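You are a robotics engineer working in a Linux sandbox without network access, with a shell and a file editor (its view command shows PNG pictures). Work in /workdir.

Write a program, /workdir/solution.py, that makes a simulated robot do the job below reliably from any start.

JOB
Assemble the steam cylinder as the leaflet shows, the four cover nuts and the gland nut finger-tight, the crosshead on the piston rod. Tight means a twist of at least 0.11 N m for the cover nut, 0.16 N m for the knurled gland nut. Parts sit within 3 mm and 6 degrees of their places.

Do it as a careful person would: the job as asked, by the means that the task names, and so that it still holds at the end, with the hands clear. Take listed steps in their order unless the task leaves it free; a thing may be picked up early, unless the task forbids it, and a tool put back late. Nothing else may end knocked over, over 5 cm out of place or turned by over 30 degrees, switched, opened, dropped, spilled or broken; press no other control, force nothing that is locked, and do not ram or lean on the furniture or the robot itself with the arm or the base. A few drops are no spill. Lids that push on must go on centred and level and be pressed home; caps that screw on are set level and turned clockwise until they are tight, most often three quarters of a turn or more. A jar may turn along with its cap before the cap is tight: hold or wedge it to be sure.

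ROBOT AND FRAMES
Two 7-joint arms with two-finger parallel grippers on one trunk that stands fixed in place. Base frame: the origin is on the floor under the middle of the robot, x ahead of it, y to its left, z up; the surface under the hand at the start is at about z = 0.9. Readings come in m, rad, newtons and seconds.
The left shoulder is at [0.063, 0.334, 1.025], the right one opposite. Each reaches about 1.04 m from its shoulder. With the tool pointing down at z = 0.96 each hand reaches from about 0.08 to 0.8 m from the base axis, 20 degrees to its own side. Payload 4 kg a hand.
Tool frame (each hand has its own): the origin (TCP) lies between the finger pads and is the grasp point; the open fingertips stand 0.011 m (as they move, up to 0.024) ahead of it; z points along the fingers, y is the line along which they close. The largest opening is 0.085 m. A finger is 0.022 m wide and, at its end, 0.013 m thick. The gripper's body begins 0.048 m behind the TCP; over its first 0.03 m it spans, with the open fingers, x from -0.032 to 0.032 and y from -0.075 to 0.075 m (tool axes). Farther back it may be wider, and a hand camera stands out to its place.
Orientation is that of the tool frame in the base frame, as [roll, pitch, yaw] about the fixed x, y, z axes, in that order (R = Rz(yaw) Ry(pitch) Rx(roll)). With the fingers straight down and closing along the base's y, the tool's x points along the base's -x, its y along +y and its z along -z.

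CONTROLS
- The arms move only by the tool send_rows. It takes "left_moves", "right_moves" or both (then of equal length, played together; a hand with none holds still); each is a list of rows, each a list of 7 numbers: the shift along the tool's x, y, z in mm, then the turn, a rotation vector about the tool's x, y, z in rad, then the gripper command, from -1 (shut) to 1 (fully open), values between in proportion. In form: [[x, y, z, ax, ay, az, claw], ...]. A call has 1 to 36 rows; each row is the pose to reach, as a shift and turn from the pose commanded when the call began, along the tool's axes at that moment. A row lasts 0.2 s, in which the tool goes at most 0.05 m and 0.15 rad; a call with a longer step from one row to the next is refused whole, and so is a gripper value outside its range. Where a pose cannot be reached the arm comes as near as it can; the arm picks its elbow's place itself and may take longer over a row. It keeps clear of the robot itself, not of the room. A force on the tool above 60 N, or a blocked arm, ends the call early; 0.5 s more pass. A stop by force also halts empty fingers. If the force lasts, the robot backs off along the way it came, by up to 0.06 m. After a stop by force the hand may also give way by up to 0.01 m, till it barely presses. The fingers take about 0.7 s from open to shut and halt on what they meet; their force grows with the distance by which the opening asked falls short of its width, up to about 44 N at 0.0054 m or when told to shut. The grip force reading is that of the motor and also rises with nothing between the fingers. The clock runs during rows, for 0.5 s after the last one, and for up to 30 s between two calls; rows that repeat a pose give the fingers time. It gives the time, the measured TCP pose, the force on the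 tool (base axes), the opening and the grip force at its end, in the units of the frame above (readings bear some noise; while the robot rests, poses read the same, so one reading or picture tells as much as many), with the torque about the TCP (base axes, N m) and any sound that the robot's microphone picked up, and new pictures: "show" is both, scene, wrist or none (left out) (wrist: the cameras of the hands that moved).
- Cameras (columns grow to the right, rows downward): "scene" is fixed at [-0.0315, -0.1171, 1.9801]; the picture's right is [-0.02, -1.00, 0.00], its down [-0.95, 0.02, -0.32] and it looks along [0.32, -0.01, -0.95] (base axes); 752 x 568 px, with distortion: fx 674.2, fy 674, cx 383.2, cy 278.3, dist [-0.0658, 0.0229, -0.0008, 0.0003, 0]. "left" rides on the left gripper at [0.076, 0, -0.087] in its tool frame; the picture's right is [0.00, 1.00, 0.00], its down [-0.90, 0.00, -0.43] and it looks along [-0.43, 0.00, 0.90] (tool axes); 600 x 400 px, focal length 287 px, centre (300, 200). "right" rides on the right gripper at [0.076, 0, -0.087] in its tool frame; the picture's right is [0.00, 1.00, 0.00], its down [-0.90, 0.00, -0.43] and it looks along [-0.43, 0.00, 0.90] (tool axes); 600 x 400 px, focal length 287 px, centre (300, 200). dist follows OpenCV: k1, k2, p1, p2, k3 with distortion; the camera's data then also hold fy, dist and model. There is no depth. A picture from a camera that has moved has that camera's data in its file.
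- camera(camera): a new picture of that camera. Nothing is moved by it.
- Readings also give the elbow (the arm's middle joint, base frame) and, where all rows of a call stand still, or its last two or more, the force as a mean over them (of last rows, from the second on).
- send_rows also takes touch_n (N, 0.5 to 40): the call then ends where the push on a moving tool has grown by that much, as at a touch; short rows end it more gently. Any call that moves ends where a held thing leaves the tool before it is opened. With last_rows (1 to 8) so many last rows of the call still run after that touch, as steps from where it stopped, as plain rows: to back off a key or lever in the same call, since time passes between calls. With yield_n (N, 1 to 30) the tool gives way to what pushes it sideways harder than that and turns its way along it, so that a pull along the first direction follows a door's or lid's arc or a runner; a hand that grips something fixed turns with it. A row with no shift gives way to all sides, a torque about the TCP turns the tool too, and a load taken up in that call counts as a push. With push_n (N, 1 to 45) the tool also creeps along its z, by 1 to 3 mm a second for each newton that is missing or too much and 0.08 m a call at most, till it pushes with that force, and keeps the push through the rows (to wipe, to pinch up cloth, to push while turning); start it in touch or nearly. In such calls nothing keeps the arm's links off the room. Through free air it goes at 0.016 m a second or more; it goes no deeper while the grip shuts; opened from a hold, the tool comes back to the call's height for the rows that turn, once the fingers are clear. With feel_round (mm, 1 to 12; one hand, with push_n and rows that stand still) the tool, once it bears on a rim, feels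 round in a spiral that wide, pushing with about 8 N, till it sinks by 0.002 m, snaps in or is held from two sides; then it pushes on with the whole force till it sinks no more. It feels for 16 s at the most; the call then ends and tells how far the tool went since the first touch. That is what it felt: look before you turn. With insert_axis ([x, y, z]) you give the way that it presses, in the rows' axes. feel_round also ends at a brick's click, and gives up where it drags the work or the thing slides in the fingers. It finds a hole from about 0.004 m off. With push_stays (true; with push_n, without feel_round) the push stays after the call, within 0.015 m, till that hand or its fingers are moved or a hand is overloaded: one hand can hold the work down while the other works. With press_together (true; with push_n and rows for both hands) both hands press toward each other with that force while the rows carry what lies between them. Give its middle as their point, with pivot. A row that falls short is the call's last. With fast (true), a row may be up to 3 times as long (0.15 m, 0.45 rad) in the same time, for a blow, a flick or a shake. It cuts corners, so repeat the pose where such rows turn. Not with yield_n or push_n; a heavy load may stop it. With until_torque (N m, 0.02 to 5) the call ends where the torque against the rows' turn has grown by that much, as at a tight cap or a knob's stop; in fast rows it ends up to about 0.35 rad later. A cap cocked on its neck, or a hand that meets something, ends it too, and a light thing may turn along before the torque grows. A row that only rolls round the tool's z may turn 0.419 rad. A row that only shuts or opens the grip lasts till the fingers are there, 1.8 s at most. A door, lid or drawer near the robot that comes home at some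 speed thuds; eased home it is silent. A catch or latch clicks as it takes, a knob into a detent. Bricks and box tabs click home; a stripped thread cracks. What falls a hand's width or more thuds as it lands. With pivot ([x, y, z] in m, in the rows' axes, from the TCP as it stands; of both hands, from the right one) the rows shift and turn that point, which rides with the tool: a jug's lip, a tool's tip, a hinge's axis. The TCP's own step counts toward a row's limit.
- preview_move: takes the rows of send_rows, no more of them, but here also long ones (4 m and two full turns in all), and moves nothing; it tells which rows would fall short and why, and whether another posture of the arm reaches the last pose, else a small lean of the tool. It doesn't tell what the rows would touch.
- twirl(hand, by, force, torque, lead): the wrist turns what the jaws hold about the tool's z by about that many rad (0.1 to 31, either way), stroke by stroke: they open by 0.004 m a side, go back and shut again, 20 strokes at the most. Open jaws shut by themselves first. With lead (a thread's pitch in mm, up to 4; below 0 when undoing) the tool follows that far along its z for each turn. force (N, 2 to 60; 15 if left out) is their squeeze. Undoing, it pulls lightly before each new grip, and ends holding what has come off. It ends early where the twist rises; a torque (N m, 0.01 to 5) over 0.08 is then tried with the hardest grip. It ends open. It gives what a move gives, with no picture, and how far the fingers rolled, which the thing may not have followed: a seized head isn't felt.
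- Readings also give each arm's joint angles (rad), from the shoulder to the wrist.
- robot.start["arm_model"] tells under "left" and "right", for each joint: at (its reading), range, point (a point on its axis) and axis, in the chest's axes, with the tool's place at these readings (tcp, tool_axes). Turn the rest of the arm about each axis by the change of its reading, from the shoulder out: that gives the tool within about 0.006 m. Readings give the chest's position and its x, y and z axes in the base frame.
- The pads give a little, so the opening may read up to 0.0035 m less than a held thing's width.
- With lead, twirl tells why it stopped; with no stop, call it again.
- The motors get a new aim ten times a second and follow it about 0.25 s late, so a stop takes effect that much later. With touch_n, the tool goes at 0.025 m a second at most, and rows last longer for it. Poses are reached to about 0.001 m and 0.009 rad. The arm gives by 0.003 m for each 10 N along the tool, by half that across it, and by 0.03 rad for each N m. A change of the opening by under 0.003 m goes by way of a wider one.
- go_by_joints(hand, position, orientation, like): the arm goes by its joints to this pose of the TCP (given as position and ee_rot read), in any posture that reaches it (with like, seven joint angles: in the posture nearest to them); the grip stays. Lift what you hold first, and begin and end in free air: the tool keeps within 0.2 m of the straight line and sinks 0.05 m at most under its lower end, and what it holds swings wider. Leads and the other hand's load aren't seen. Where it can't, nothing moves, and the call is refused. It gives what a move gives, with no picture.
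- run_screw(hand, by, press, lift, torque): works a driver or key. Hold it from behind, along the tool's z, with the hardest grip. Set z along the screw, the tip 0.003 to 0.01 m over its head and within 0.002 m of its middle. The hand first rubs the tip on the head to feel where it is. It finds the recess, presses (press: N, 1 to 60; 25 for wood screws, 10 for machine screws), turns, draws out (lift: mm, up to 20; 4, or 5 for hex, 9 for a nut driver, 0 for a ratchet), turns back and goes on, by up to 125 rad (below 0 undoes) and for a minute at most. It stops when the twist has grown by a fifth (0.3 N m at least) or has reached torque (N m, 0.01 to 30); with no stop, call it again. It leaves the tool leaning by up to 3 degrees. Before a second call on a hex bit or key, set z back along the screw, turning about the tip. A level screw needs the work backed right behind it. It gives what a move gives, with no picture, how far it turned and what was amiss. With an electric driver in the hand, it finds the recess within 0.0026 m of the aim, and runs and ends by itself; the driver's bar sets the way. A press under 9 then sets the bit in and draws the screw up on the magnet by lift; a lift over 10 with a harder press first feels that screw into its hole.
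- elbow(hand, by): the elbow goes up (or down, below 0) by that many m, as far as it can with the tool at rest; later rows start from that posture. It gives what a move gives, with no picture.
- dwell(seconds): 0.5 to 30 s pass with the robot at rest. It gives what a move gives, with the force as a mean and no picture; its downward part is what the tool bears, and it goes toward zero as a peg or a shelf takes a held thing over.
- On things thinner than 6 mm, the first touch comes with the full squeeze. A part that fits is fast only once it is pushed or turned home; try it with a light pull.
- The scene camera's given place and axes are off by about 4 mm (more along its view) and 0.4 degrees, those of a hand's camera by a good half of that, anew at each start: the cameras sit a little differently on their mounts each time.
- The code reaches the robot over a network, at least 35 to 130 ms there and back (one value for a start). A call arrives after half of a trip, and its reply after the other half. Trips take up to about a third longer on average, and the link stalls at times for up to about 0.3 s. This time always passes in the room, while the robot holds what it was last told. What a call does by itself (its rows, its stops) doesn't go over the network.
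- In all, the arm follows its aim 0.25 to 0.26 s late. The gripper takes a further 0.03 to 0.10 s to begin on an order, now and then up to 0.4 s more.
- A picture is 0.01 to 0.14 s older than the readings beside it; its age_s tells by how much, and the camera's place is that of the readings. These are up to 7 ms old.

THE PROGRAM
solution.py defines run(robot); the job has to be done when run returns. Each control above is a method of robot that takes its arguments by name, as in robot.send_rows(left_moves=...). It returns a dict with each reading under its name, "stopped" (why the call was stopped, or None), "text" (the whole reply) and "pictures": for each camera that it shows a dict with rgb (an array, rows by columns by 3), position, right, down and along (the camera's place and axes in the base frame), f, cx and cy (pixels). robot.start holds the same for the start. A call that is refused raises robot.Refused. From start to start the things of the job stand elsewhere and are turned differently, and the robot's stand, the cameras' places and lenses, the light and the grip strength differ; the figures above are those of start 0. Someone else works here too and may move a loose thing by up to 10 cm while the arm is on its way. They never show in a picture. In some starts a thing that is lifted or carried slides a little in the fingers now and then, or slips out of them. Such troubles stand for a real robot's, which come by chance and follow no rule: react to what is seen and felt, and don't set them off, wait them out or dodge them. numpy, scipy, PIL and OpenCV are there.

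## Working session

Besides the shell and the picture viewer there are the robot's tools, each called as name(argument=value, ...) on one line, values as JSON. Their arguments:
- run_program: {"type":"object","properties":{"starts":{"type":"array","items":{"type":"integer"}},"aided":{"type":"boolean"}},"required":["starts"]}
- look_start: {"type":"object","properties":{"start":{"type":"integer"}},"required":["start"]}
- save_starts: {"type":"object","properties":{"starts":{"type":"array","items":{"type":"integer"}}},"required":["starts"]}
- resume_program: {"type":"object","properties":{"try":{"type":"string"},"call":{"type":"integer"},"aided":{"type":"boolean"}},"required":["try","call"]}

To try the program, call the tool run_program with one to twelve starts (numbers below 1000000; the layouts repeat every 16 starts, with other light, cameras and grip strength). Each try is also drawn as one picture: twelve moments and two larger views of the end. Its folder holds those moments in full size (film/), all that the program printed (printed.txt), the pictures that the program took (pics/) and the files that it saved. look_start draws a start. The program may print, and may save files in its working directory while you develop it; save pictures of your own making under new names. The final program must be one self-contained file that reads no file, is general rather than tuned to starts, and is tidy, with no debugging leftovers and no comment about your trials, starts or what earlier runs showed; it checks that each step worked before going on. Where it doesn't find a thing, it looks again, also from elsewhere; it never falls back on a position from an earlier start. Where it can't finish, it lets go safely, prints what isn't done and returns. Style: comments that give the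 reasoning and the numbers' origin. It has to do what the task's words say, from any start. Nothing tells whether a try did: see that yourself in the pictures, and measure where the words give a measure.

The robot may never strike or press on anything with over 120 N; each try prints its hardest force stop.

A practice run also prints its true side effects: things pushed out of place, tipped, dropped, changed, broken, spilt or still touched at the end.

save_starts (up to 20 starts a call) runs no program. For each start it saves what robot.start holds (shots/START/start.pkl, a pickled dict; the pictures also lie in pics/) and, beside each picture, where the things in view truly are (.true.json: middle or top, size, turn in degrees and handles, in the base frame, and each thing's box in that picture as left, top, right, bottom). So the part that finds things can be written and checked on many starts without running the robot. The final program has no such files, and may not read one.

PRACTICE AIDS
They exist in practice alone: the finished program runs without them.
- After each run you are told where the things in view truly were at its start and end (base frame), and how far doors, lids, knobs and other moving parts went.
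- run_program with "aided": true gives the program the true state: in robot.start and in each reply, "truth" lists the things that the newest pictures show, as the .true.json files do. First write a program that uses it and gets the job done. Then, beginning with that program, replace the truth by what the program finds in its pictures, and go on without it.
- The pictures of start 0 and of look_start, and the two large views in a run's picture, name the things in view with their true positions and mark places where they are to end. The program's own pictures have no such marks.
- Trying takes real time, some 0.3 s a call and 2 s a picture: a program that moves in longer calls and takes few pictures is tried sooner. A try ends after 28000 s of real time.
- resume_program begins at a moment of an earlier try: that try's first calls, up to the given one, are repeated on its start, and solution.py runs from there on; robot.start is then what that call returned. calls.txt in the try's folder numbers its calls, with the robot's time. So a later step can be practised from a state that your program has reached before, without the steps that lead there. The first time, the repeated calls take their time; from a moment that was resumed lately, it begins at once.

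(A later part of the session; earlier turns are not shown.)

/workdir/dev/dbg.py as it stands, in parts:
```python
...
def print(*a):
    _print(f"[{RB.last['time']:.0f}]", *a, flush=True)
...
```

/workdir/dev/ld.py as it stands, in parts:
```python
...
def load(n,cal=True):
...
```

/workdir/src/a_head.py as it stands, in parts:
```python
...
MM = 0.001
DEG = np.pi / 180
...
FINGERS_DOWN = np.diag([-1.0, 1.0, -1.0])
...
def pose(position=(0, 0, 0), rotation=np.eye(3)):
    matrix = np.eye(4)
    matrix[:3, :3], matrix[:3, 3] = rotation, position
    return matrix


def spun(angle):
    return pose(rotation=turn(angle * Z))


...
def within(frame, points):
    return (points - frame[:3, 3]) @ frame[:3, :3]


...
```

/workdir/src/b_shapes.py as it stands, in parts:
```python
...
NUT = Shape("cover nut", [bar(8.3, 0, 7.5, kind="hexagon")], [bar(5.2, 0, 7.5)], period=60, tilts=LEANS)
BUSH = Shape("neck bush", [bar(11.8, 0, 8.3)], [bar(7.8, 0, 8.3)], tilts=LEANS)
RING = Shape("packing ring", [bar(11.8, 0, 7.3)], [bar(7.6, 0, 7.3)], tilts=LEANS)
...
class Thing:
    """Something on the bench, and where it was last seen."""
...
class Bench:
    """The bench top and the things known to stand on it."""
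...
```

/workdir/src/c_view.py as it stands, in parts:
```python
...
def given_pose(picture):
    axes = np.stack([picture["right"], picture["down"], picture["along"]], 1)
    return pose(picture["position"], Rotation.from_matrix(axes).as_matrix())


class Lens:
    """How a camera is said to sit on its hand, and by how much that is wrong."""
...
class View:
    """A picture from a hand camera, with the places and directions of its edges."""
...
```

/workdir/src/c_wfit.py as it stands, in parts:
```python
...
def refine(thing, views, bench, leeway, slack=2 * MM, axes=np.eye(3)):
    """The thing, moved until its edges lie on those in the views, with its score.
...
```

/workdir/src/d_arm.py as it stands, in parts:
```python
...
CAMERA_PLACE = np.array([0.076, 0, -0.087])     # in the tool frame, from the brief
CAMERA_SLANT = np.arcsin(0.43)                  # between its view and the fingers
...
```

```bash
cd /workdir; cat src/c_view.py src/c_wfit.py; cat dev/ld.py; ls runs/019_start8/pics | sed -n '170,182p'; cat runs/019_start8/pics/$(ls runs/019_start8/pics | grep json | sed -n 88p)
```

```text
# ---------------------------------------------------------------------------------- pictures

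EDGE_BINS = 8       # directions into which edges are sorted


def given_pose(picture):
    axes = np.stack([picture["right"], picture["down"], picture["along"]], 1)
    return pose(picture["position"], Rotation.from_matrix(axes).as_matrix())


class Lens:
    """How a camera is said to sit on its hand, and by how much that is wrong."""

    def __init__(self, picture, tool):
        self.mount = np.linalg.inv(tool) @ given_pose(picture)
        self.error = np.eye(4)


class View:
    """A picture from a hand camera, with the places and directions of its edges."""

    def __init__(self, picture, lens, opening):
        self.lens, self.opening = lens, opening
        self.given = given_pose(picture)
        self.tool = self.given @ np.linalg.inv(lens.mount)
        self.focal = picture["f"]
        self.centre = np.array([picture["cx"], picture["cy"]]) - 0.5    # pixel 0 spans 0 to 1
        self.free = np.ones(picture["rgb"].shape[:2], np.uint8)         # not behind the fingers
        for piece in finger_pieces(opening):
            corners = carried(self.tool @ piece.frame, lattice(*[(-h, h) for h in piece.half]))
            cv2.fillConvexPoly(self.free, cv2.convexHull(self.project(corners).astype(np.int32)), 0)
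        self.free = cv2.erode(self.free, np.ones((7, 7)), borderValue=0)
        # Logarithms make a contrast the same in light and shade. The two colour differences
        # count double: grey steel on pale wood differs in little else.
        red, green, blue = np.log(picture["rgb"].astype(np.float32) + 8).transpose(2, 0, 1)
        tones = [(red + green + blue) / 3, 2 * (red - blue), 2 * green - red - blue]
        self._tones = np.dstack([cv2.GaussianBlur(tone, (0, 0), blur) * 4000     # as small integers
                                 for tone, blur in zip(tones, (0.6, 1.1, 1.1))]).astype(np.int16)
        self._evidence = {}

    @property
    def camera(self):
        return self.given @ self.lens.error

    @property
    def eye(self):
        return self.camera[:3, 3]

    def project(self, points):
        points = within(self.camera, points)
        return points[..., :2] / np.maximum(points[..., 2:], 0.01) * self.focal + self.centre

    def on_plane(self, pixels, height):
        camera = self.camera
        rays = np.c_[(pixels - self.centre) / self.focal, np.ones(len(pixels))] @ camera[:3, :3].T
        return camera[:3, 3] + rays * (height - camera[2, 3]) / rays[:, 2:]

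    def shows(self, points):
        """Whether points are in the picture and not behind a finger. The camera lies in the plane
        midway between the fingers, so they cannot hide what is between them."""
        pixels = self.project(points)
        inside = (np.abs(pixels - self.centre) < self.centre - 3).all(-1)
        pixels = (pixels * inside[..., None]).round().astype(int)
        between = np.abs(within(self.tool, points)[..., 1]) < self.opening / 2 - MM
        return inside & ((self.free[pixels[..., 1], pixels[..., 0]] > 0) | between)

    def sharpness(self, point):
        """Pixels to the square mm: the weight of this view against others."""
        return np.float32(self.focal * MM / length(point - self.eye)) ** 2

    def sample(self, pixels):
        """The three tones at these pixels."""
        return cv2.remap(self._tones, pixels.astype(np.float32), None, cv2.INTER_CUBIC,
                         borderMode=cv2.BORDER_REPLICATE) / np.float32(4000)

    def evidence(self, slack):
        """For each direction and pixel, from 0 to 255: is there such an edge within `slack` px?"""
        if slack not in self._evidence:
            tones = self._tones / np.float32(4000)
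            dx, dy = (cv2.Sobel(tones, -1, *order, scale=1 / 8) for order in ((1, 0), (0, 1)))
            double = ((dx + 1j * dy) ** 2).sum(-1)      # twice the angle, so that signs drop out
            size, angle = np.sqrt(np.abs(double)), np.angle(double) / 2
            grid = np.mgrid[:size.shape[0], :size.shape[1]][::-1].astype(np.float32)
            step = np.stack([np.cos(angle), np.sin(angle)])
            crest = np.all([size >= cv2.remap(size, *(grid + way * step), cv2.INTER_LINEAR)
                            for way in (-1, 1)], 0)
            strength = edge_strength(size) * crest * self.free * np.float32(255)
            sides = np.cos(2 * angle), np.sin(2 * angle)
            maps = []
            for double in np.arange(EDGE_BINS, dtype=np.float32) * np.float32(2 * np.pi / EDGE_BINS):
                near = strength * np.maximum(sides[0] * np.cos(double) + sides[1] * np.sin(double), 0) ** 2
                for _ in range(slack):
                    near = np.maximum(near, cv2.dilate(near, np.ones((3, 3))) * 0.6 ** (1 / slack))
                maps.append(near)
            # In clutter, such as print, there are edges of all directions: they prove little.
            self._evidence[slack] = np.maximum(maps - 0.6 * np.mean(maps, 0), 0).astype(np.uint8)
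        return self._evidence[slack]

    def edge_normals(self, points, tangents):
        pixels = self.project(points)
        along = unit(self.project(points + MM * tangents) - pixels)
        return pixels, along[..., ::-1] * (1, -1)

    def nearest_edges(self, pixels, normals, slack):
        """How far along its normal each pixel is from a like edge, and how sure that edge is."""
        steps = np.arange(-2 * slack - 1, 2 * slack + 1.1, 0.5)
        lines = pixels[:, None] + normals[:, None] * steps[:, None]
        sideways = normals[:, None, ::-1] * (0.75, -0.75)
        left, right = np.split(self.sample(np.vstack([lines + sideways, lines - sideways])), 2)
        across = length((left + right)[:, 2:] - (left + right)[:, :-2]) / 2
        along = length(left - right)[:, 1:-1] / 1.5
        before, size, after = across[:, :-2], across[:, 1:-1], across[:, 2:]
        crest = (size >= before) & (size > after)
        offsets = steps[2:-2] + 0.25 * crest * (after - before) / (2 * size - before - after + 1e-9)
        sure = (crest * edge_strength(np.maximum(size - along[:, 1:-1], 0))
                * np.exp(-0.5 * (offsets / slack) ** 2))
        best = np.arange(len(pixels)), sure.argmax(1)
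        return offsets[best], sure[best]

    def plan(self, grid):
        """The grain of the bench at the points of a grid, and where the picture shows it."""
        pixels = self.project(grid).astype(np.float32)
        grey = self.sample(pixels)[..., 0]
        shown = cv2.remap(self.free, pixels, None, cv2.INTER_NEAREST)
        return cv2.GaussianBlur(grey, (0, 0), 0.8) - cv2.GaussianBlur(grey, (0, 0), 4), shown


def edge_strength(step):
    """From 0 to 1. Wood grain changes a tone by up to 0.02 a pixel, a part's edge by 0.05 or more."""
    return step ** 2 / (step ** 2 + np.float32(0.04) ** 2)


def grain_matches(views, bench, slack):
    """Spots of the bench's grain seen in two views: rows of the views' numbers and the pixels."""
    middle = np.mean([view.on_plane(view.centre[None], bench.height)[0] for view in views], 0)
    grid = (middle + lattice(spread(0.3, MM), spread(0.36, MM), 0)).reshape(601, 721, 3)
    half, rim = 14, 14 + slack
    plans = [view.plan(grid) for view in views]
    shown = [cv2.erode(plan[1], np.ones((2 * rim + 1,) * 2), borderValue=0) for plan in plans]
    matches = []
    for first, (grain, _) in enumerate(plans):
        corners = cv2.goodFeaturesToTrack(np.clip(grain, -0.06, 0.06), 120, 0.02, half,
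                                          mask=shown[first], blockSize=15)
        if corners is None:
            continue
        columns, rows = corners[:, 0].astype(int).T
        bare = bench.distance(grid[rows, columns] + 0.02 * Z) > 0.019
        for row, column, second in ((*spot, second) for spot in zip(rows[bare], columns[bare])
                                    for second in range(len(views)) if second != first):
            if not shown[second][row, column]:
                continue
            likeness = cv2.matchTemplate(
                plans[second][0][row - rim:row + rim + 1, column - rim:column + rim + 1],
                grain[row - half:row + half + 1, column - half:column + half + 1], cv2.TM_CCOEFF_NORMED)
            peak = np.array(np.unravel_index(likeness.argmax(), likeness.shape))
            if likeness.max() < 0.8 or peak.min() == 0 or peak.max() == 2 * slack:
                continue
            top = likeness[peak[0] - 1:peak[0] + 2, peak[1] - 1:peak[1] + 2]
            slope = np.array([top[2, 1] - top[0, 1], top[1, 2] - top[1, 0]]) / 2
            skew = (top[2, 2] + top[0, 0] - top[0, 2] - top[2, 0]) / 4
            bend = np.array([[np.diff(top[:, 1], 2)[0], skew], [skew, np.diff(top[1], 2)[0]]])
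            if np.linalg.eigvalsh(bend).max() < -0.02:      # a peak, not a ridge along the grain
                shift = np.r_[peak - slack - np.linalg.solve(bend, slope), 0] * MM
                matches.append([first, second, *views[first].project(grid[row, column]),
                                *views[second].project(grid[row, column] + shift)])
    return np.array(matches).reshape(-1, 6)


def calibrate(views, bench):
    """Find the error of a camera's mount: the one with which all its views agree on the bench.
    Tells whether they then agree to 0.5 mm."""
    lens, error = views[0].lens, np.zeros(6)
    for slack in (9, 3):
        matches = grain_matches(views, bench, slack)

        def misfits(error):
            lens.error = pose(error[:3] * MM, turn(error[3:] * MM))
            spots = np.zeros((2, len(matches), 3))
            for end, (number, view) in itertools.product((0, 1), enumerate(views)):
                own = matches[:, end] == number
                spots[end, own] = view.on_plane(matches[own, 2 + 2 * end:4 + 2 * end], bench.height)
            # The brief gives the error's size, about 2 mm and 4 mrad; that steadies a poor fit.
            return np.r_[(spots[0] - spots[1])[:, :2].ravel() / MM, error * 0.03]

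        result = least_squares(misfits, error, loss="cauchy", f_scale=0.3)
        error = result.x
        misfits(error)
    return len(matches) > 40 and np.median(np.abs(result.fun)) < 0.5


# ----------------------------------------------------------------------- fitting to pictures

# How far a thing may be from where it is expected: x, y, z (m) and the turns about them (rad).
RESTING = np.array([5 * MM, 5 * MM, 0.1 * MM, 0.001, 0.001, 0.3])
LEANING = np.array([5 * MM, 5 * MM, 2 * MM, 0.3, 0.3, 0.3])
# A score is the share of a model's edges that the pictures bear out. The thing itself scores 0.55
# to 0.9; knots, pegs and print stay under 0.5.
LIKELY, CERTAIN = 0.5, 0.62


def upright(shape, step):
    """The ways in which a shape may stand, about `step` (rad) apart."""
    return np.array([turn(yaw * Z) for yaw in np.arange(0, max(shape.period, step) - 1e-6, step)])


def leaning(shape, bearings):
    """The ways in which it may lean or lie: toward so many sides, on a face or on a corner."""
    yaws = np.linspace(0, shape.period, 2 if shape.reach < 0.05 else 8, endpoint=False)
    return np.array([turn(heading(bearing) * tilt) @ turn((bearing + yaw) * Z)
                     for tilt in shape.tilts for yaw in np.unique(yaws)
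                     for bearing in np.arange(bearings) * 2 * np.pi / bearings])


def rough_scores(shape, rotations, places, views, bench, slack):
    """How well the shape, resting on each place in each attitude, fits the edges in the views.
    The places lie close together, so that one outline serves for them all."""
    lift = shape.depth(rotations)[:, None] * Z
    total, weight = np.zeros((2, len(rotations), len(places)), np.float32)
    for view in views:
        shown = np.arange(len(places))
        if shape.reach < 0.1:               # a large thing may show in part though its middle does not
            tops = places + lift.mean(0) + shape.height / 4 * Z
            shown = np.flatnonzero(view.shows(tops))
            if len(shown):
                _, cells, cell = np.unique(np.round(tops[shown] / 0.012) @ (1, 1e3, 1e6), True, True)
                shown = shown[~bench.hides(tops[shown[cells]], view.eye)[cell]]
        if not len(shown):
            continue
        middle, camera = places[shown].mean(0) + lift, view.camera
        sights = np.einsum("ai,aij->aj", unit(view.eye - middle), rotations)
        outlines = np.array([shape.rough_outline(sight) for sight in sights])
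        points, tangents = np.einsum("aij,akmj->kami", rotations, outlines)
        normals = view.edge_normals(points + middle[:, None], tangents)[1]
        bins = np.round(np.arctan2(normals[..., 1], normals[..., 0]) / np.pi * EDGE_BINS) % EDGE_BINS
        offsets = ((points + lift[:, None]) @ camera[:3, :3]).astype(np.float32)[:, None]
        anchors = within(camera, places[shown]).astype(np.float32)[:, None]
        x, y, z = (offsets[..., axis] + anchors[..., axis] for axis in range(3))
        scale = np.float32(view.focal) / np.maximum(z, 0.05)
        (rows, columns), sharpness = view.free.shape, view.sharpness(middle[0])
        pixels = (np.clip(y * scale + np.float32(rows / 2), 0, rows - 1).astype(np.int32) * columns
                  + np.clip(x * scale + np.float32(columns / 2), 0, columns - 1).astype(np.int32))
        evidence = view.evidence(2 ** np.searchsorted([1.5, 3], slack * np.sqrt(sharpness) / MM))
        total[:, shown] += sharpness / 255 * evidence.take(
            pixels + bins.astype(np.int32)[:, None] * rows * columns).mean(-1, np.float32)
        weight[:, shown] += sharpness * view.free.take(pixels).mean(-1, np.float32)
    return total / (weight + 0.15)          # what is hardly seen at all scores low


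def peaks(shape, rotations, places, views, bench, step):
    """Of places that lie `step` apart, those where the shape fits best, in that order."""
    scores = np.zeros(len(places))
    tiles = np.floor(places / 0.11) @ (1, 1e3, 0)
    for tile in np.unique(tiles):
        scores[tiles == tile] = rough_scores(shape, rotations, places[tiles == tile], views, bench,
                                             0.6 * step).max(0)
    while scores.max(initial=0) > 0.1:
        place = places[scores.argmax()]
        scores[length(places - place) < min(shape.reach, 0.03)] = 0
        yield place


def refine(thing, views, bench, leeway, slack=2 * MM, axes=np.eye(3)):
    """The thing, moved until its edges lie on those in the views, with its score.
    `leeway` counts along and about `axes`; edges are looked for up to about `slack` away."""
    body = carried(thing.frame, thing.shape.skin[::7])
    shares = {view: view.shows(body).mean() for view in views}
    sights = []
    for view in sorted(views, key=lambda view: -view.sharpness(thing.middle) * shares[view])[:6]:
        if shares[view] > 0:
            points, tangents = thing.shape.outline(within(thing.frame, view.eye))
            shown = view.shows(carried(thing.frame, points))
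            shown[shown] = ~bench.hides(carried(thing.frame, points[shown]), view.eye, but=[thing])
            if shown.mean() > 0.15:
                sights.append((view, points[shown], tangents[shown],
                               view.sharpness(thing.middle) * shown.mean()))
    thing, moved = Thing(thing.shape, thing.frame), np.zeros(6)
    for reach in (slack, slack, (slack + MM) / 3, 0.0, 0.0):
        normal, right, total = np.diag(leeway ** -2.0), -moved / leeway ** 2, 0.0
        for view, points, tangents, worth in sights:
            points = carried(thing.frame, points)
            pixels, normals = view.edge_normals(points, tangents @ thing.frame[:3, :3].T)
            scale = view.focal / within(view.camera, points)[:, 2].mean()
            offsets, sure = view.nearest_edges(pixels, normals, max(1, int(np.ceil(reach * scale))))
            pull = ((view.project(points + MM * axes.T[:, None]) - pixels) * normals).sum(-1).T / MM
            slopes = np.c_[pull, np.cross((points - thing.middle) @ axes, pull)]
            normal += slopes.T * sure @ slopes
            right += slopes.T * sure @ offsets
            total += worth * sure.mean()
        change = np.linalg.solve(normal, right)
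        moved += change
        rotation = turn(axes @ change[3:]) @ thing.frame[:3, :3]
        thing.frame = pose(thing.middle + axes @ change[:3] - rotation @ thing.shape.middle, rotation)
    thing.score = total / (sum(sight[3] for sight in sights) + 0.15)
    return thing


def fit(shape, rotations, places, views, bench, leeway):
    """The shape on the best of these close places, in the best of these attitudes, refined."""
    scores = rough_scores(shape, rotations, places, views, bench, 1.2 * MM)
    attitude, place = np.unravel_index(scores.argmax(), scores.shape)
    rotation = rotations[attitude]
    frame = pose(places[place] + shape.depth(rotation) * Z - rotation @ shape.middle, rotation)
    return refine(Thing(shape, frame), views, bench, leeway)


def fit_near(shape, place, half, views, bench):
    """The best fit within `half` of a place: standing, or else leaning if that is clearly better."""
    places = place + lattice(spread(half, max(MM, half / 8)), spread(half, max(MM, half / 8)), 0)
    thing = fit(shape, upright(shape, min(10 * DEG, 6 * MM / shape.reach)), places, views, bench, RESTING)
    if thing.score > CERTAIN or not len(shape.tilts):
        return thing
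    half = max(half, min(shape.reach / 2, 0.02))
    lowest = bench.ground(place + lattice(*[spread(shape.reach, shape.reach)] * 2, 0))[:, 2].min()
    places = place * (1, 1, 0) + lattice(spread(half, half / 5), spread(half, half / 5), lowest)
    tipped = fit(shape, leaning(shape, 12), places, views, bench, LEANING)
    return tipped if tipped.score > thing.score + 0.05 else thing


def is_bronze(ring, views, bench):
    """The neck bush is shaped like a packing ring, but it is bronze and they are black:
    red is about 2.3 times blue on it, and about equal to blue on them."""
    face = carried(ring.frame, 9.7 * MM * heading(np.arange(12) * 30 * DEG) + ring.shape.height * Z)
    tones = [view.sample(view.project(face)[None])[0, view.shows(face) & ~bench.hides(face, view.eye), 1]
             for view in views]
    return np.median(np.concatenate(tones)) > 2 * np.log(1.5)


def find(shape, count, middle, half, views, bench, least=LIKELY):
    """Look for up to `count` things of a shape within `half` (x, y) of a place; add them to the bench.
    A search for packing rings also turns up the neck bush."""
    step, found = np.clip(shape.reach / 6, 2 * MM, 6 * MM), []
    for rotations, step in ((upright(shape, 30 * DEG), step), (leaning(shape, 6), 1.7 * step)):
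        places, options = bench.vacant(middle, half, step), []
        if len(found) == count or not len(rotations):
            break
        if shape is GASKET:                 # it may lie on the rails of its stand, which it hides
            places = np.vstack([places, places + STAND.height * Z])
        for place in itertools.islice(peaks(shape, rotations, places, views, bench, step), 4 + 3 * count):
            options.append(fit_near(shape, place, step, views, bench))
            if sum(thing.score > CERTAIN for thing in options) == count - len(found):
                break
        for thing in sorted(options, key=lambda thing: -thing.score):
            if thing.score > least and len(found) < count and all(
                    other.distance(thing.middle) > 0 for other in found):
                if shape is RING and is_bronze(thing, views, bench):
                    thing = refine(Thing(BUSH, thing.frame), views, bench, RESTING)
                found.append(thing)
                bench.things.append(thing)
    return found


import pickle,time,sys,os
os.environ.setdefault('OMP_NUM_THREADS','1'); os.environ.setdefault('OPENBLAS_NUM_THREADS','1')
for f in sorted(os.listdir('/workdir/src')):
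    if f.endswith('.py'): exec(compile(open('/workdir/src/'+f).read(),f,'exec'))
cv2.setNumThreads(1)
np.set_printoptions(precision=4,suppress=True,linewidth=200)
def load(n,cal=True):
    S=pickle.load(open(f'/workdir/data/{n}/shots.pkl','rb')); C,T=pickle.load(open(f'/workdir/data/{n}/truth.pkl','rb'))
    lens={p['side']:Lens(p,p['tool']) for p in S[:2]}
    if cal:
        for s,e in pickle.load(open(f'/workdir/data/{n}/cal.pkl','rb')).items(): lens[s].error=e
    V=[]
    for p in S:
        v=View(p,lens[p['side']],p['w']); v.side,v.tag,v.rgb=p['side'],p['tag'],p['rgb']; V.append(v)
    return V,C,T,lens
def tour(V,side=None): return [v for v in V if not v.tag.startswith('close') and side in(None,v.side)]
SH={'piston with rod':PISTON,'copper gasket':GASKET,'back cover':COVER,'neck bush':BUSH,'packing ring':RING,'crosshead':CROSSHEAD,'cover nut':NUT,'knurled gland nut':GLAND}
def draw(view,things,bench,centre=None,half=40,sc=4):
    im=view.rgb[:,:,::-1].copy()
    if centre is not None:
        c=view.project(centre).round(); im=cv2.getRectSubPix(im,(2*half+1,2*half+1),tuple(map(float,c))); o=c-half
    else: o=np.zeros(2)
    im=cv2.resize(im,None,fx=sc,fy=sc,interpolation=cv2.INTER_CUBIC)
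    for t in things:
        pts=t.shape.outline(within(t.frame,view.eye))[0]; pts=carried(t.frame,pts); pts=pts[view.shows(pts)]
        for u in (view.project(pts)-o+0.5)*sc-0.5: cv2.circle(im,tuple((u*16).astype(int)),14,(0,255,0),-1,cv2.LINE_AA,4)
    return im
def sheet(ims,cols,out='v/m.png'):
    ims=list(ims)
    while len(ims)%cols: ims.append(ims[0]*0)
    cv2.imwrite(out,np.vstack([np.hstack(ims[i:i+cols]) for i in range(0,len(ims),cols)]))
def label(im,t): cv2.putText(im,t,(2,12),0,0.45,(0,0,255),1); return im
def station(n,C,big=True):
    b=Bench(); F=pickle.load(open(f'/workdir/data/{n}/big.pkl','rb')); del F[3]
    b.things=[Thing(s,f) for s,f in zip((CYLINDER,LEAFLET,BOARD,COVER,GASKET,PISTON),F)][:6 if big else 3]+[Thing(VICE,F[0])]
    return b
751_right.png
754_right.json
754_right.png
756_right.json
756_right.png
758_right.json
758_right.png
772_left.json
772_left.png
774_left.json
774_left.png
779_left.json
779_left.png
{"position": [0.2722, -0.2964, 1.014], "right": [0.4907, -0.8713, 0.002], "down": [-0.7291, -0.4094, 0.5485], "along": [-0.4772, -0.2706, -0.8362], "f": 286.9, "cx": 300.0, "cy": 200.0, "age_s": 0.018}
```

View /workdir/runs/019_start8/film.png

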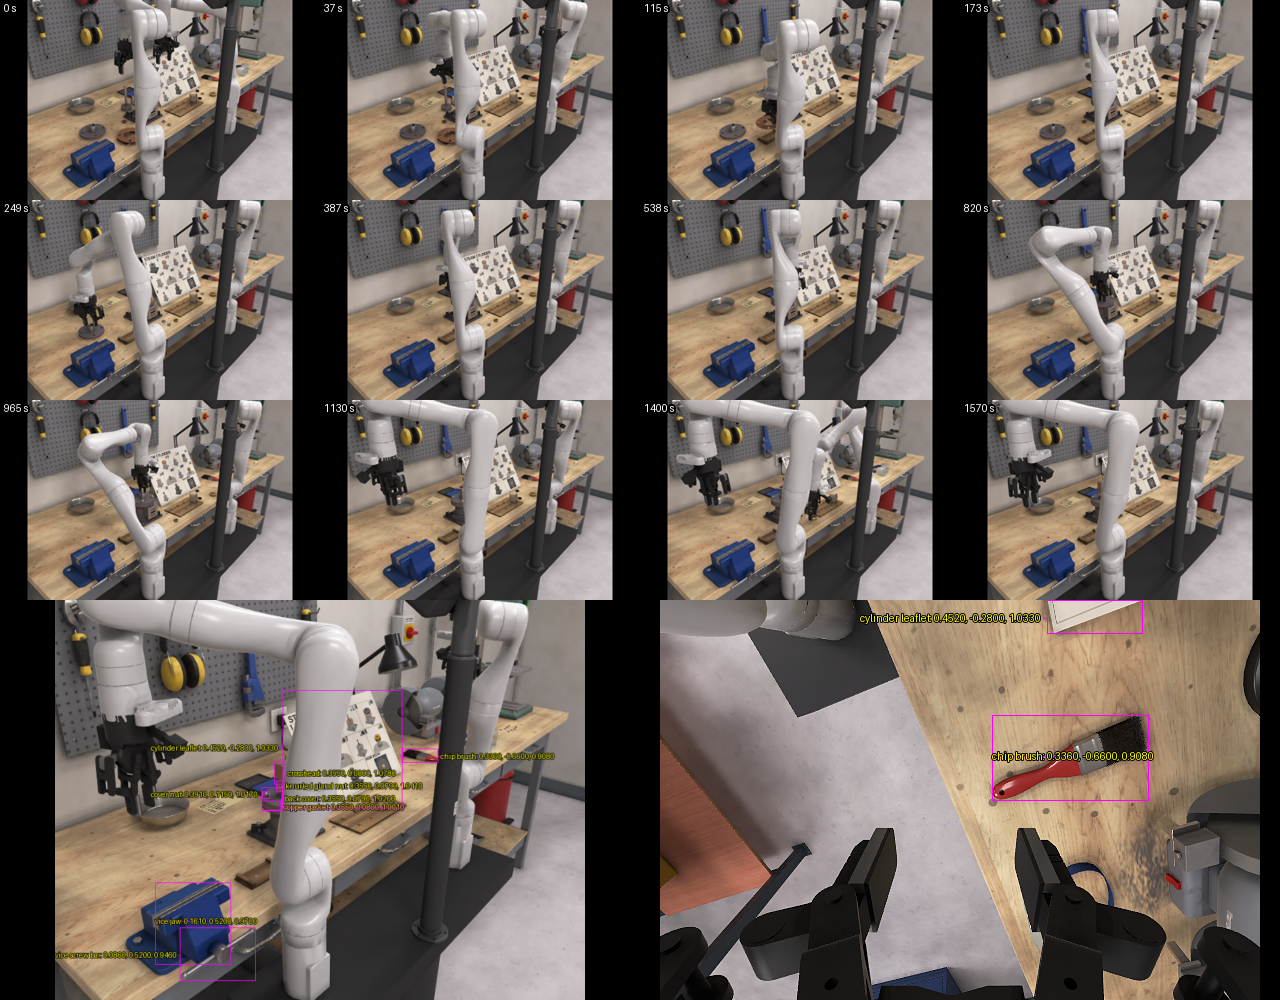

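```bash
cd /workdir; cat > dev/t_pics.py <<'E'
import sys,os,cv2,numpy as np
# usage: t_pics.py run pic1,pic2,.. [x0 y0 x1 y1 scale cols]
run=sys.argv[1]; L=sorted([f for f in os.listdir(f'runs/{run}/pics') if f.endswith('.png') and not f.startswith('000')],key=lambda f:int(f.split('_')[0]))
a=[float(x) for x in sys.argv[3:]] or [0,0,600,400,1,2]
x0,y0,x1,y1=map(int,a[:4]); sc=a[4]; cols=int(a[5])
ims=[]
for k in sys.argv[2].split(','):
    f=L[int(k)-1]; im=cv2.imread(f'runs/{run}/pics/{f}')[y0:y1,x0:x1]; im=cv2.resize(im,None,fx=sc,fy=sc,interpolation=cv2.INTER_CUBIC if sc>1 else cv2.INTER_AREA)
    cv2.putText(im,f'{k} {f}',(2,14),0,0.5,(0,0,255),1); ims.append(im)
while len(ims)%cols: ims.append(ims[0]*0)
cv2.imwrite('v/m.png',np.vstack([np.hstack(ims[i:i+cols]) for i in range(0,len(ims),cols)])); print(len(L))
E
python3 dev/t_pics.py 019_start8 87,88,89,75,76,77,42,43,44 240 180 360 300 3 3
```

```text
115
```

View /workdir/v/m.png

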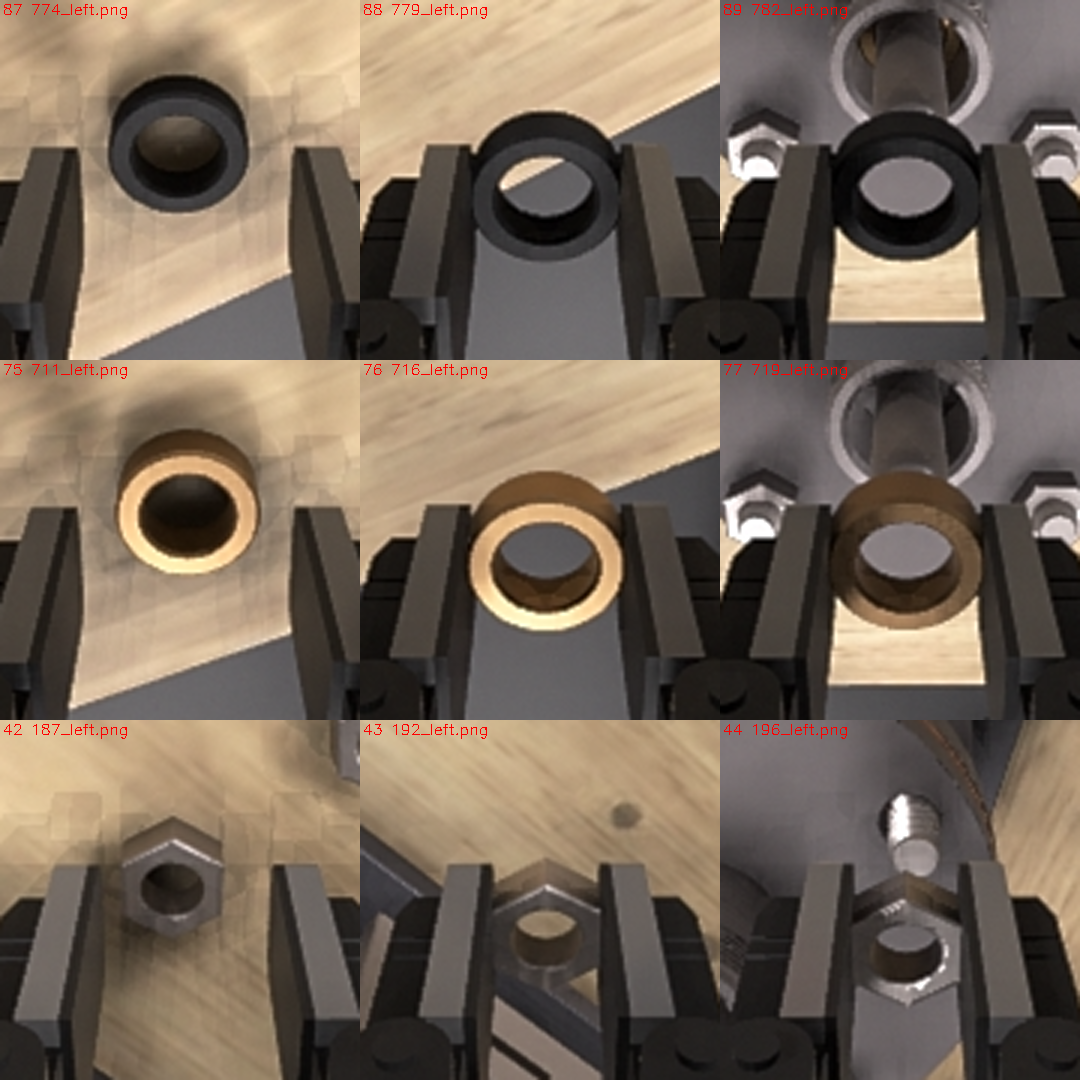

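```bash
cd /workdir; cat > dev/t_inhand.py <<'E'
exec(open('dev/ld.py').read())
import json
np.set_printoptions(precision=2)
run='019_start8'
L=sorted([f for f in os.listdir(f'runs/{run}/pics') if f.endswith('.png') and not f.startswith('000')],key=lambda f:int(f.split('_')[0]))
mount=pose(CAMERA_PLACE,Rotation.from_matrix(np.array([[0,1,0],[-np.cos(CAMERA_SLANT),0,-.43],[-.43,0,np.cos(CAMERA_SLANT)]]).T).as_matrix())
def view(k,w):
    f=L[k-1]; p=json.load(open(f'runs/{run}/pics/{f[:-4]}.json')); p['rgb']=cv2.imread(f'runs/{run}/pics/{f}')[:,:,::-1]
    tool=given_pose(p)@np.linalg.inv(mount)
    return View(p,Lens(p,tool),w)
b=Bench(); b.height=0
for shape,ks,w in ((RING,(86,87,88,89),.024),(RING,(92,93,94,95),.024),(BUSH,(74,75,76,77),.024),(NUT,(41,42,43,44),.017),(NUT,(53,54,55,56),.017),(NUT,(59,60,61,62),.017),(NUT,(68,69,70,71),.017)):
    for i,k in enumerate(ks):
        v=view(k,w+(.009 if i<2 else 0))
        best=None
        for dx in (-3,0,3):
          for yaw in (0,30):
            t=Thing(shape,v.tool@pose((dx*MM,0,(0.095,0.039,0.025,0.025)[i]),FINGERS_DOWN)@spun(yaw*DEG))
            for _ in range(3): t=refine(t,[v],b,np.array([.01,.01,.02,.002,.002,.3]),axes=v.tool[:3,:3])
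            if best is None or t.score>best.score: best=t
        print(shape.name,k,'tool',v.tool[:3,3]/MM,'x',v.tool[:3,0],'in tool',within(v.tool,best.frame[:3,3])/MM,'world',best.frame[:3,3]/MM,'%.2f'%best.score)
E
python3 dev/t_inhand.py
```

```text
packing ring 86 tool [194.03  30.83 998.53] x [ 0.86 -0.5   0.  ] in tool [ -2.67  -0.18 100.96] world [191.79  31.57 897.56] 0.86
packing ring 87 tool [192.52  31.23 942.23] x [ 0.86 -0.5   0.  ] in tool [-1.83 -0.25 45.39] world [190.97  32.11 896.84] 0.82
packing ring 88 tool [192.22  31.6  996.54] x [ 0.86 -0.5   0.  ] in tool [-1.1   0.95 30.91] world [190.75  31.14 965.64] 0.76
packing ring 89 tool [ 352.99   80.96 1111.  ] x [ 1. -0. -0.] in tool [-0.66  0.71 30.59] world [ 352.29   80.16 1080.42] 0.71
packing ring 92 tool [193.11  31.54 995.8 ] x [ 0.87 -0.5   0.  ] in tool [-3.74  2.77 97.85] world [188.66  30.52 897.95] 0.86
packing ring 93 tool [188.89  32.34 938.21] x [ 0.87 -0.5   0.  ] in tool [-0.1   1.46 41.07] world [188.15  30.91 897.14] 0.81
packing ring 94 tool [188.92  32.35 996.07] x [ 0.86 -0.5   0.  ] in tool [-0.68  1.13 28.9 ] world [187.82  31.56 967.17] 0.78
packing ring 95 tool [ 353.14   79.52 1110.56] x [ 0.97  0.26 -0.  ] in tool [-0.44  0.89 29.55] world [ 352.92   78.41 1081.02] 0.74
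neck bush 74 tool [191.37   1.83 996.08] x [ 0.92 -0.4   0.  ] in tool [-0.7   1.45 99.92] world [190.19   0.8  896.16] 0.83
neck bush 75 tool [190.48   2.19 940.16] x [ 0.92 -0.4   0.  ] in tool [-0.21  1.28 43.94] world [189.8    1.1  896.22] 0.79
neck bush 76 tool [188.75   2.55 994.21] x [ 0.92 -0.4  -0.  ] in tool [ 0.46  0.99 28.06] world [188.77   1.46 966.14] 0.81
neck bush 77 tool [ 352.18   80.85 1109.03] x [ 1. -0.  0.] in tool [ 0.49  0.93 28.  ] world [ 352.69   79.89 1081.02] 0.77
cover nut 41 tool [234.79  50.03 996.3 ] x [-0.73 -0.68 -0.01] in tool [ 0.39  0.45 92.66] world [234.67  50.3  903.64] 0.77
cover nut 42 tool [233.87  51.68 940.79] x [-0.73 -0.68 -0.01] in tool [-0.56 -1.21 39.67] world [235.27  51.3  901.13] 0.76
cover nut 43 tool [233.8   50.7  994.71] x [-0.72 -0.69 -0.01] in tool [ 0.33  0.93 24.86] world [233.02  51.24 969.85] 0.77
cover nut 44 tool [ 388.23  115.46 1069.99] x [-0.25  0.97 -0.  ] in tool [-1.79  0.95 24.14] world [ 389.64  113.88 1045.85] 0.79
cover nut 53 tool [191.3   57.12 996.79] x [ 0.65  0.76 -0.  ] in tool [-0.44  2.52 96.69] world [193.06  54.89 900.11] 0.80
cover nut 54 tool [192.4   55.81 939.6 ] x [ 0.65  0.76 -0.  ] in tool [-0.46  0.74 40.52] world [192.71  54.87 899.08] 0.81
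cover nut 55 tool [189.57  55.14 997.01] x [ 0.66  0.75 -0.  ] in tool [ 0.75  0.92 25.98] world [190.77  55.04 971.04] 0.79
cover nut 56 tool [ 317.24   46.6  1068.96] x [ 0.26 -0.97  0.  ] in tool [ 0.91  1.13 26.02] world [ 316.4    45.39 1042.94] 0.72
cover nut 59 tool [185.93 146.64 996.27] x [ 0.39 -0.92  0.  ] in tool [-1.08  1.67 97.02] world [184.36 146.84 899.25] 0.78
cover nut 60 tool [184.17 144.59 940.3 ] x [ 0.4  -0.92  0.  ] in tool [-2.07 -0.81 40.94] world [184.25 146.77 899.36] 0.81
cover nut 61 tool [184.54 146.06 997.25] x [ 0.4  -0.92  0.  ] in tool [-0.66  1.12 25.43] world [183.36 146.18 971.81] 0.83
cover nut 62 tool [ 318.34  117.97 1070.67] x [ 0.96  0.26 -0.  ] in tool [-0.41  0.95 24.94] world [ 318.15  116.91 1045.73] 0.86
cover nut 68 tool [187.87  60.14 995.95] x [-1.    0.02 -0.  ] in tool [-2.01  0.7  94.99] world [190.22  61.11 900.97] 0.76
cover nut 69 tool [186.84  59.22 940.42] x [-1.  0. -0.] in tool [-2.32  1.54 38.75] world [189.22  61.   901.68] 0.76
cover nut 70 tool [187.28  58.38 996.66] x [-1.    0.01 -0.  ] in tool [-2.73  1.09 25.49] world [190.08  59.51 971.17] 0.79
cover nut 71 tool [ 389.96   45.99 1068.09] x [ 0.97  0.26 -0.01] in tool [-3.33  0.92 26.13] world [ 386.85   44.11 1041.98] 0.86
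```

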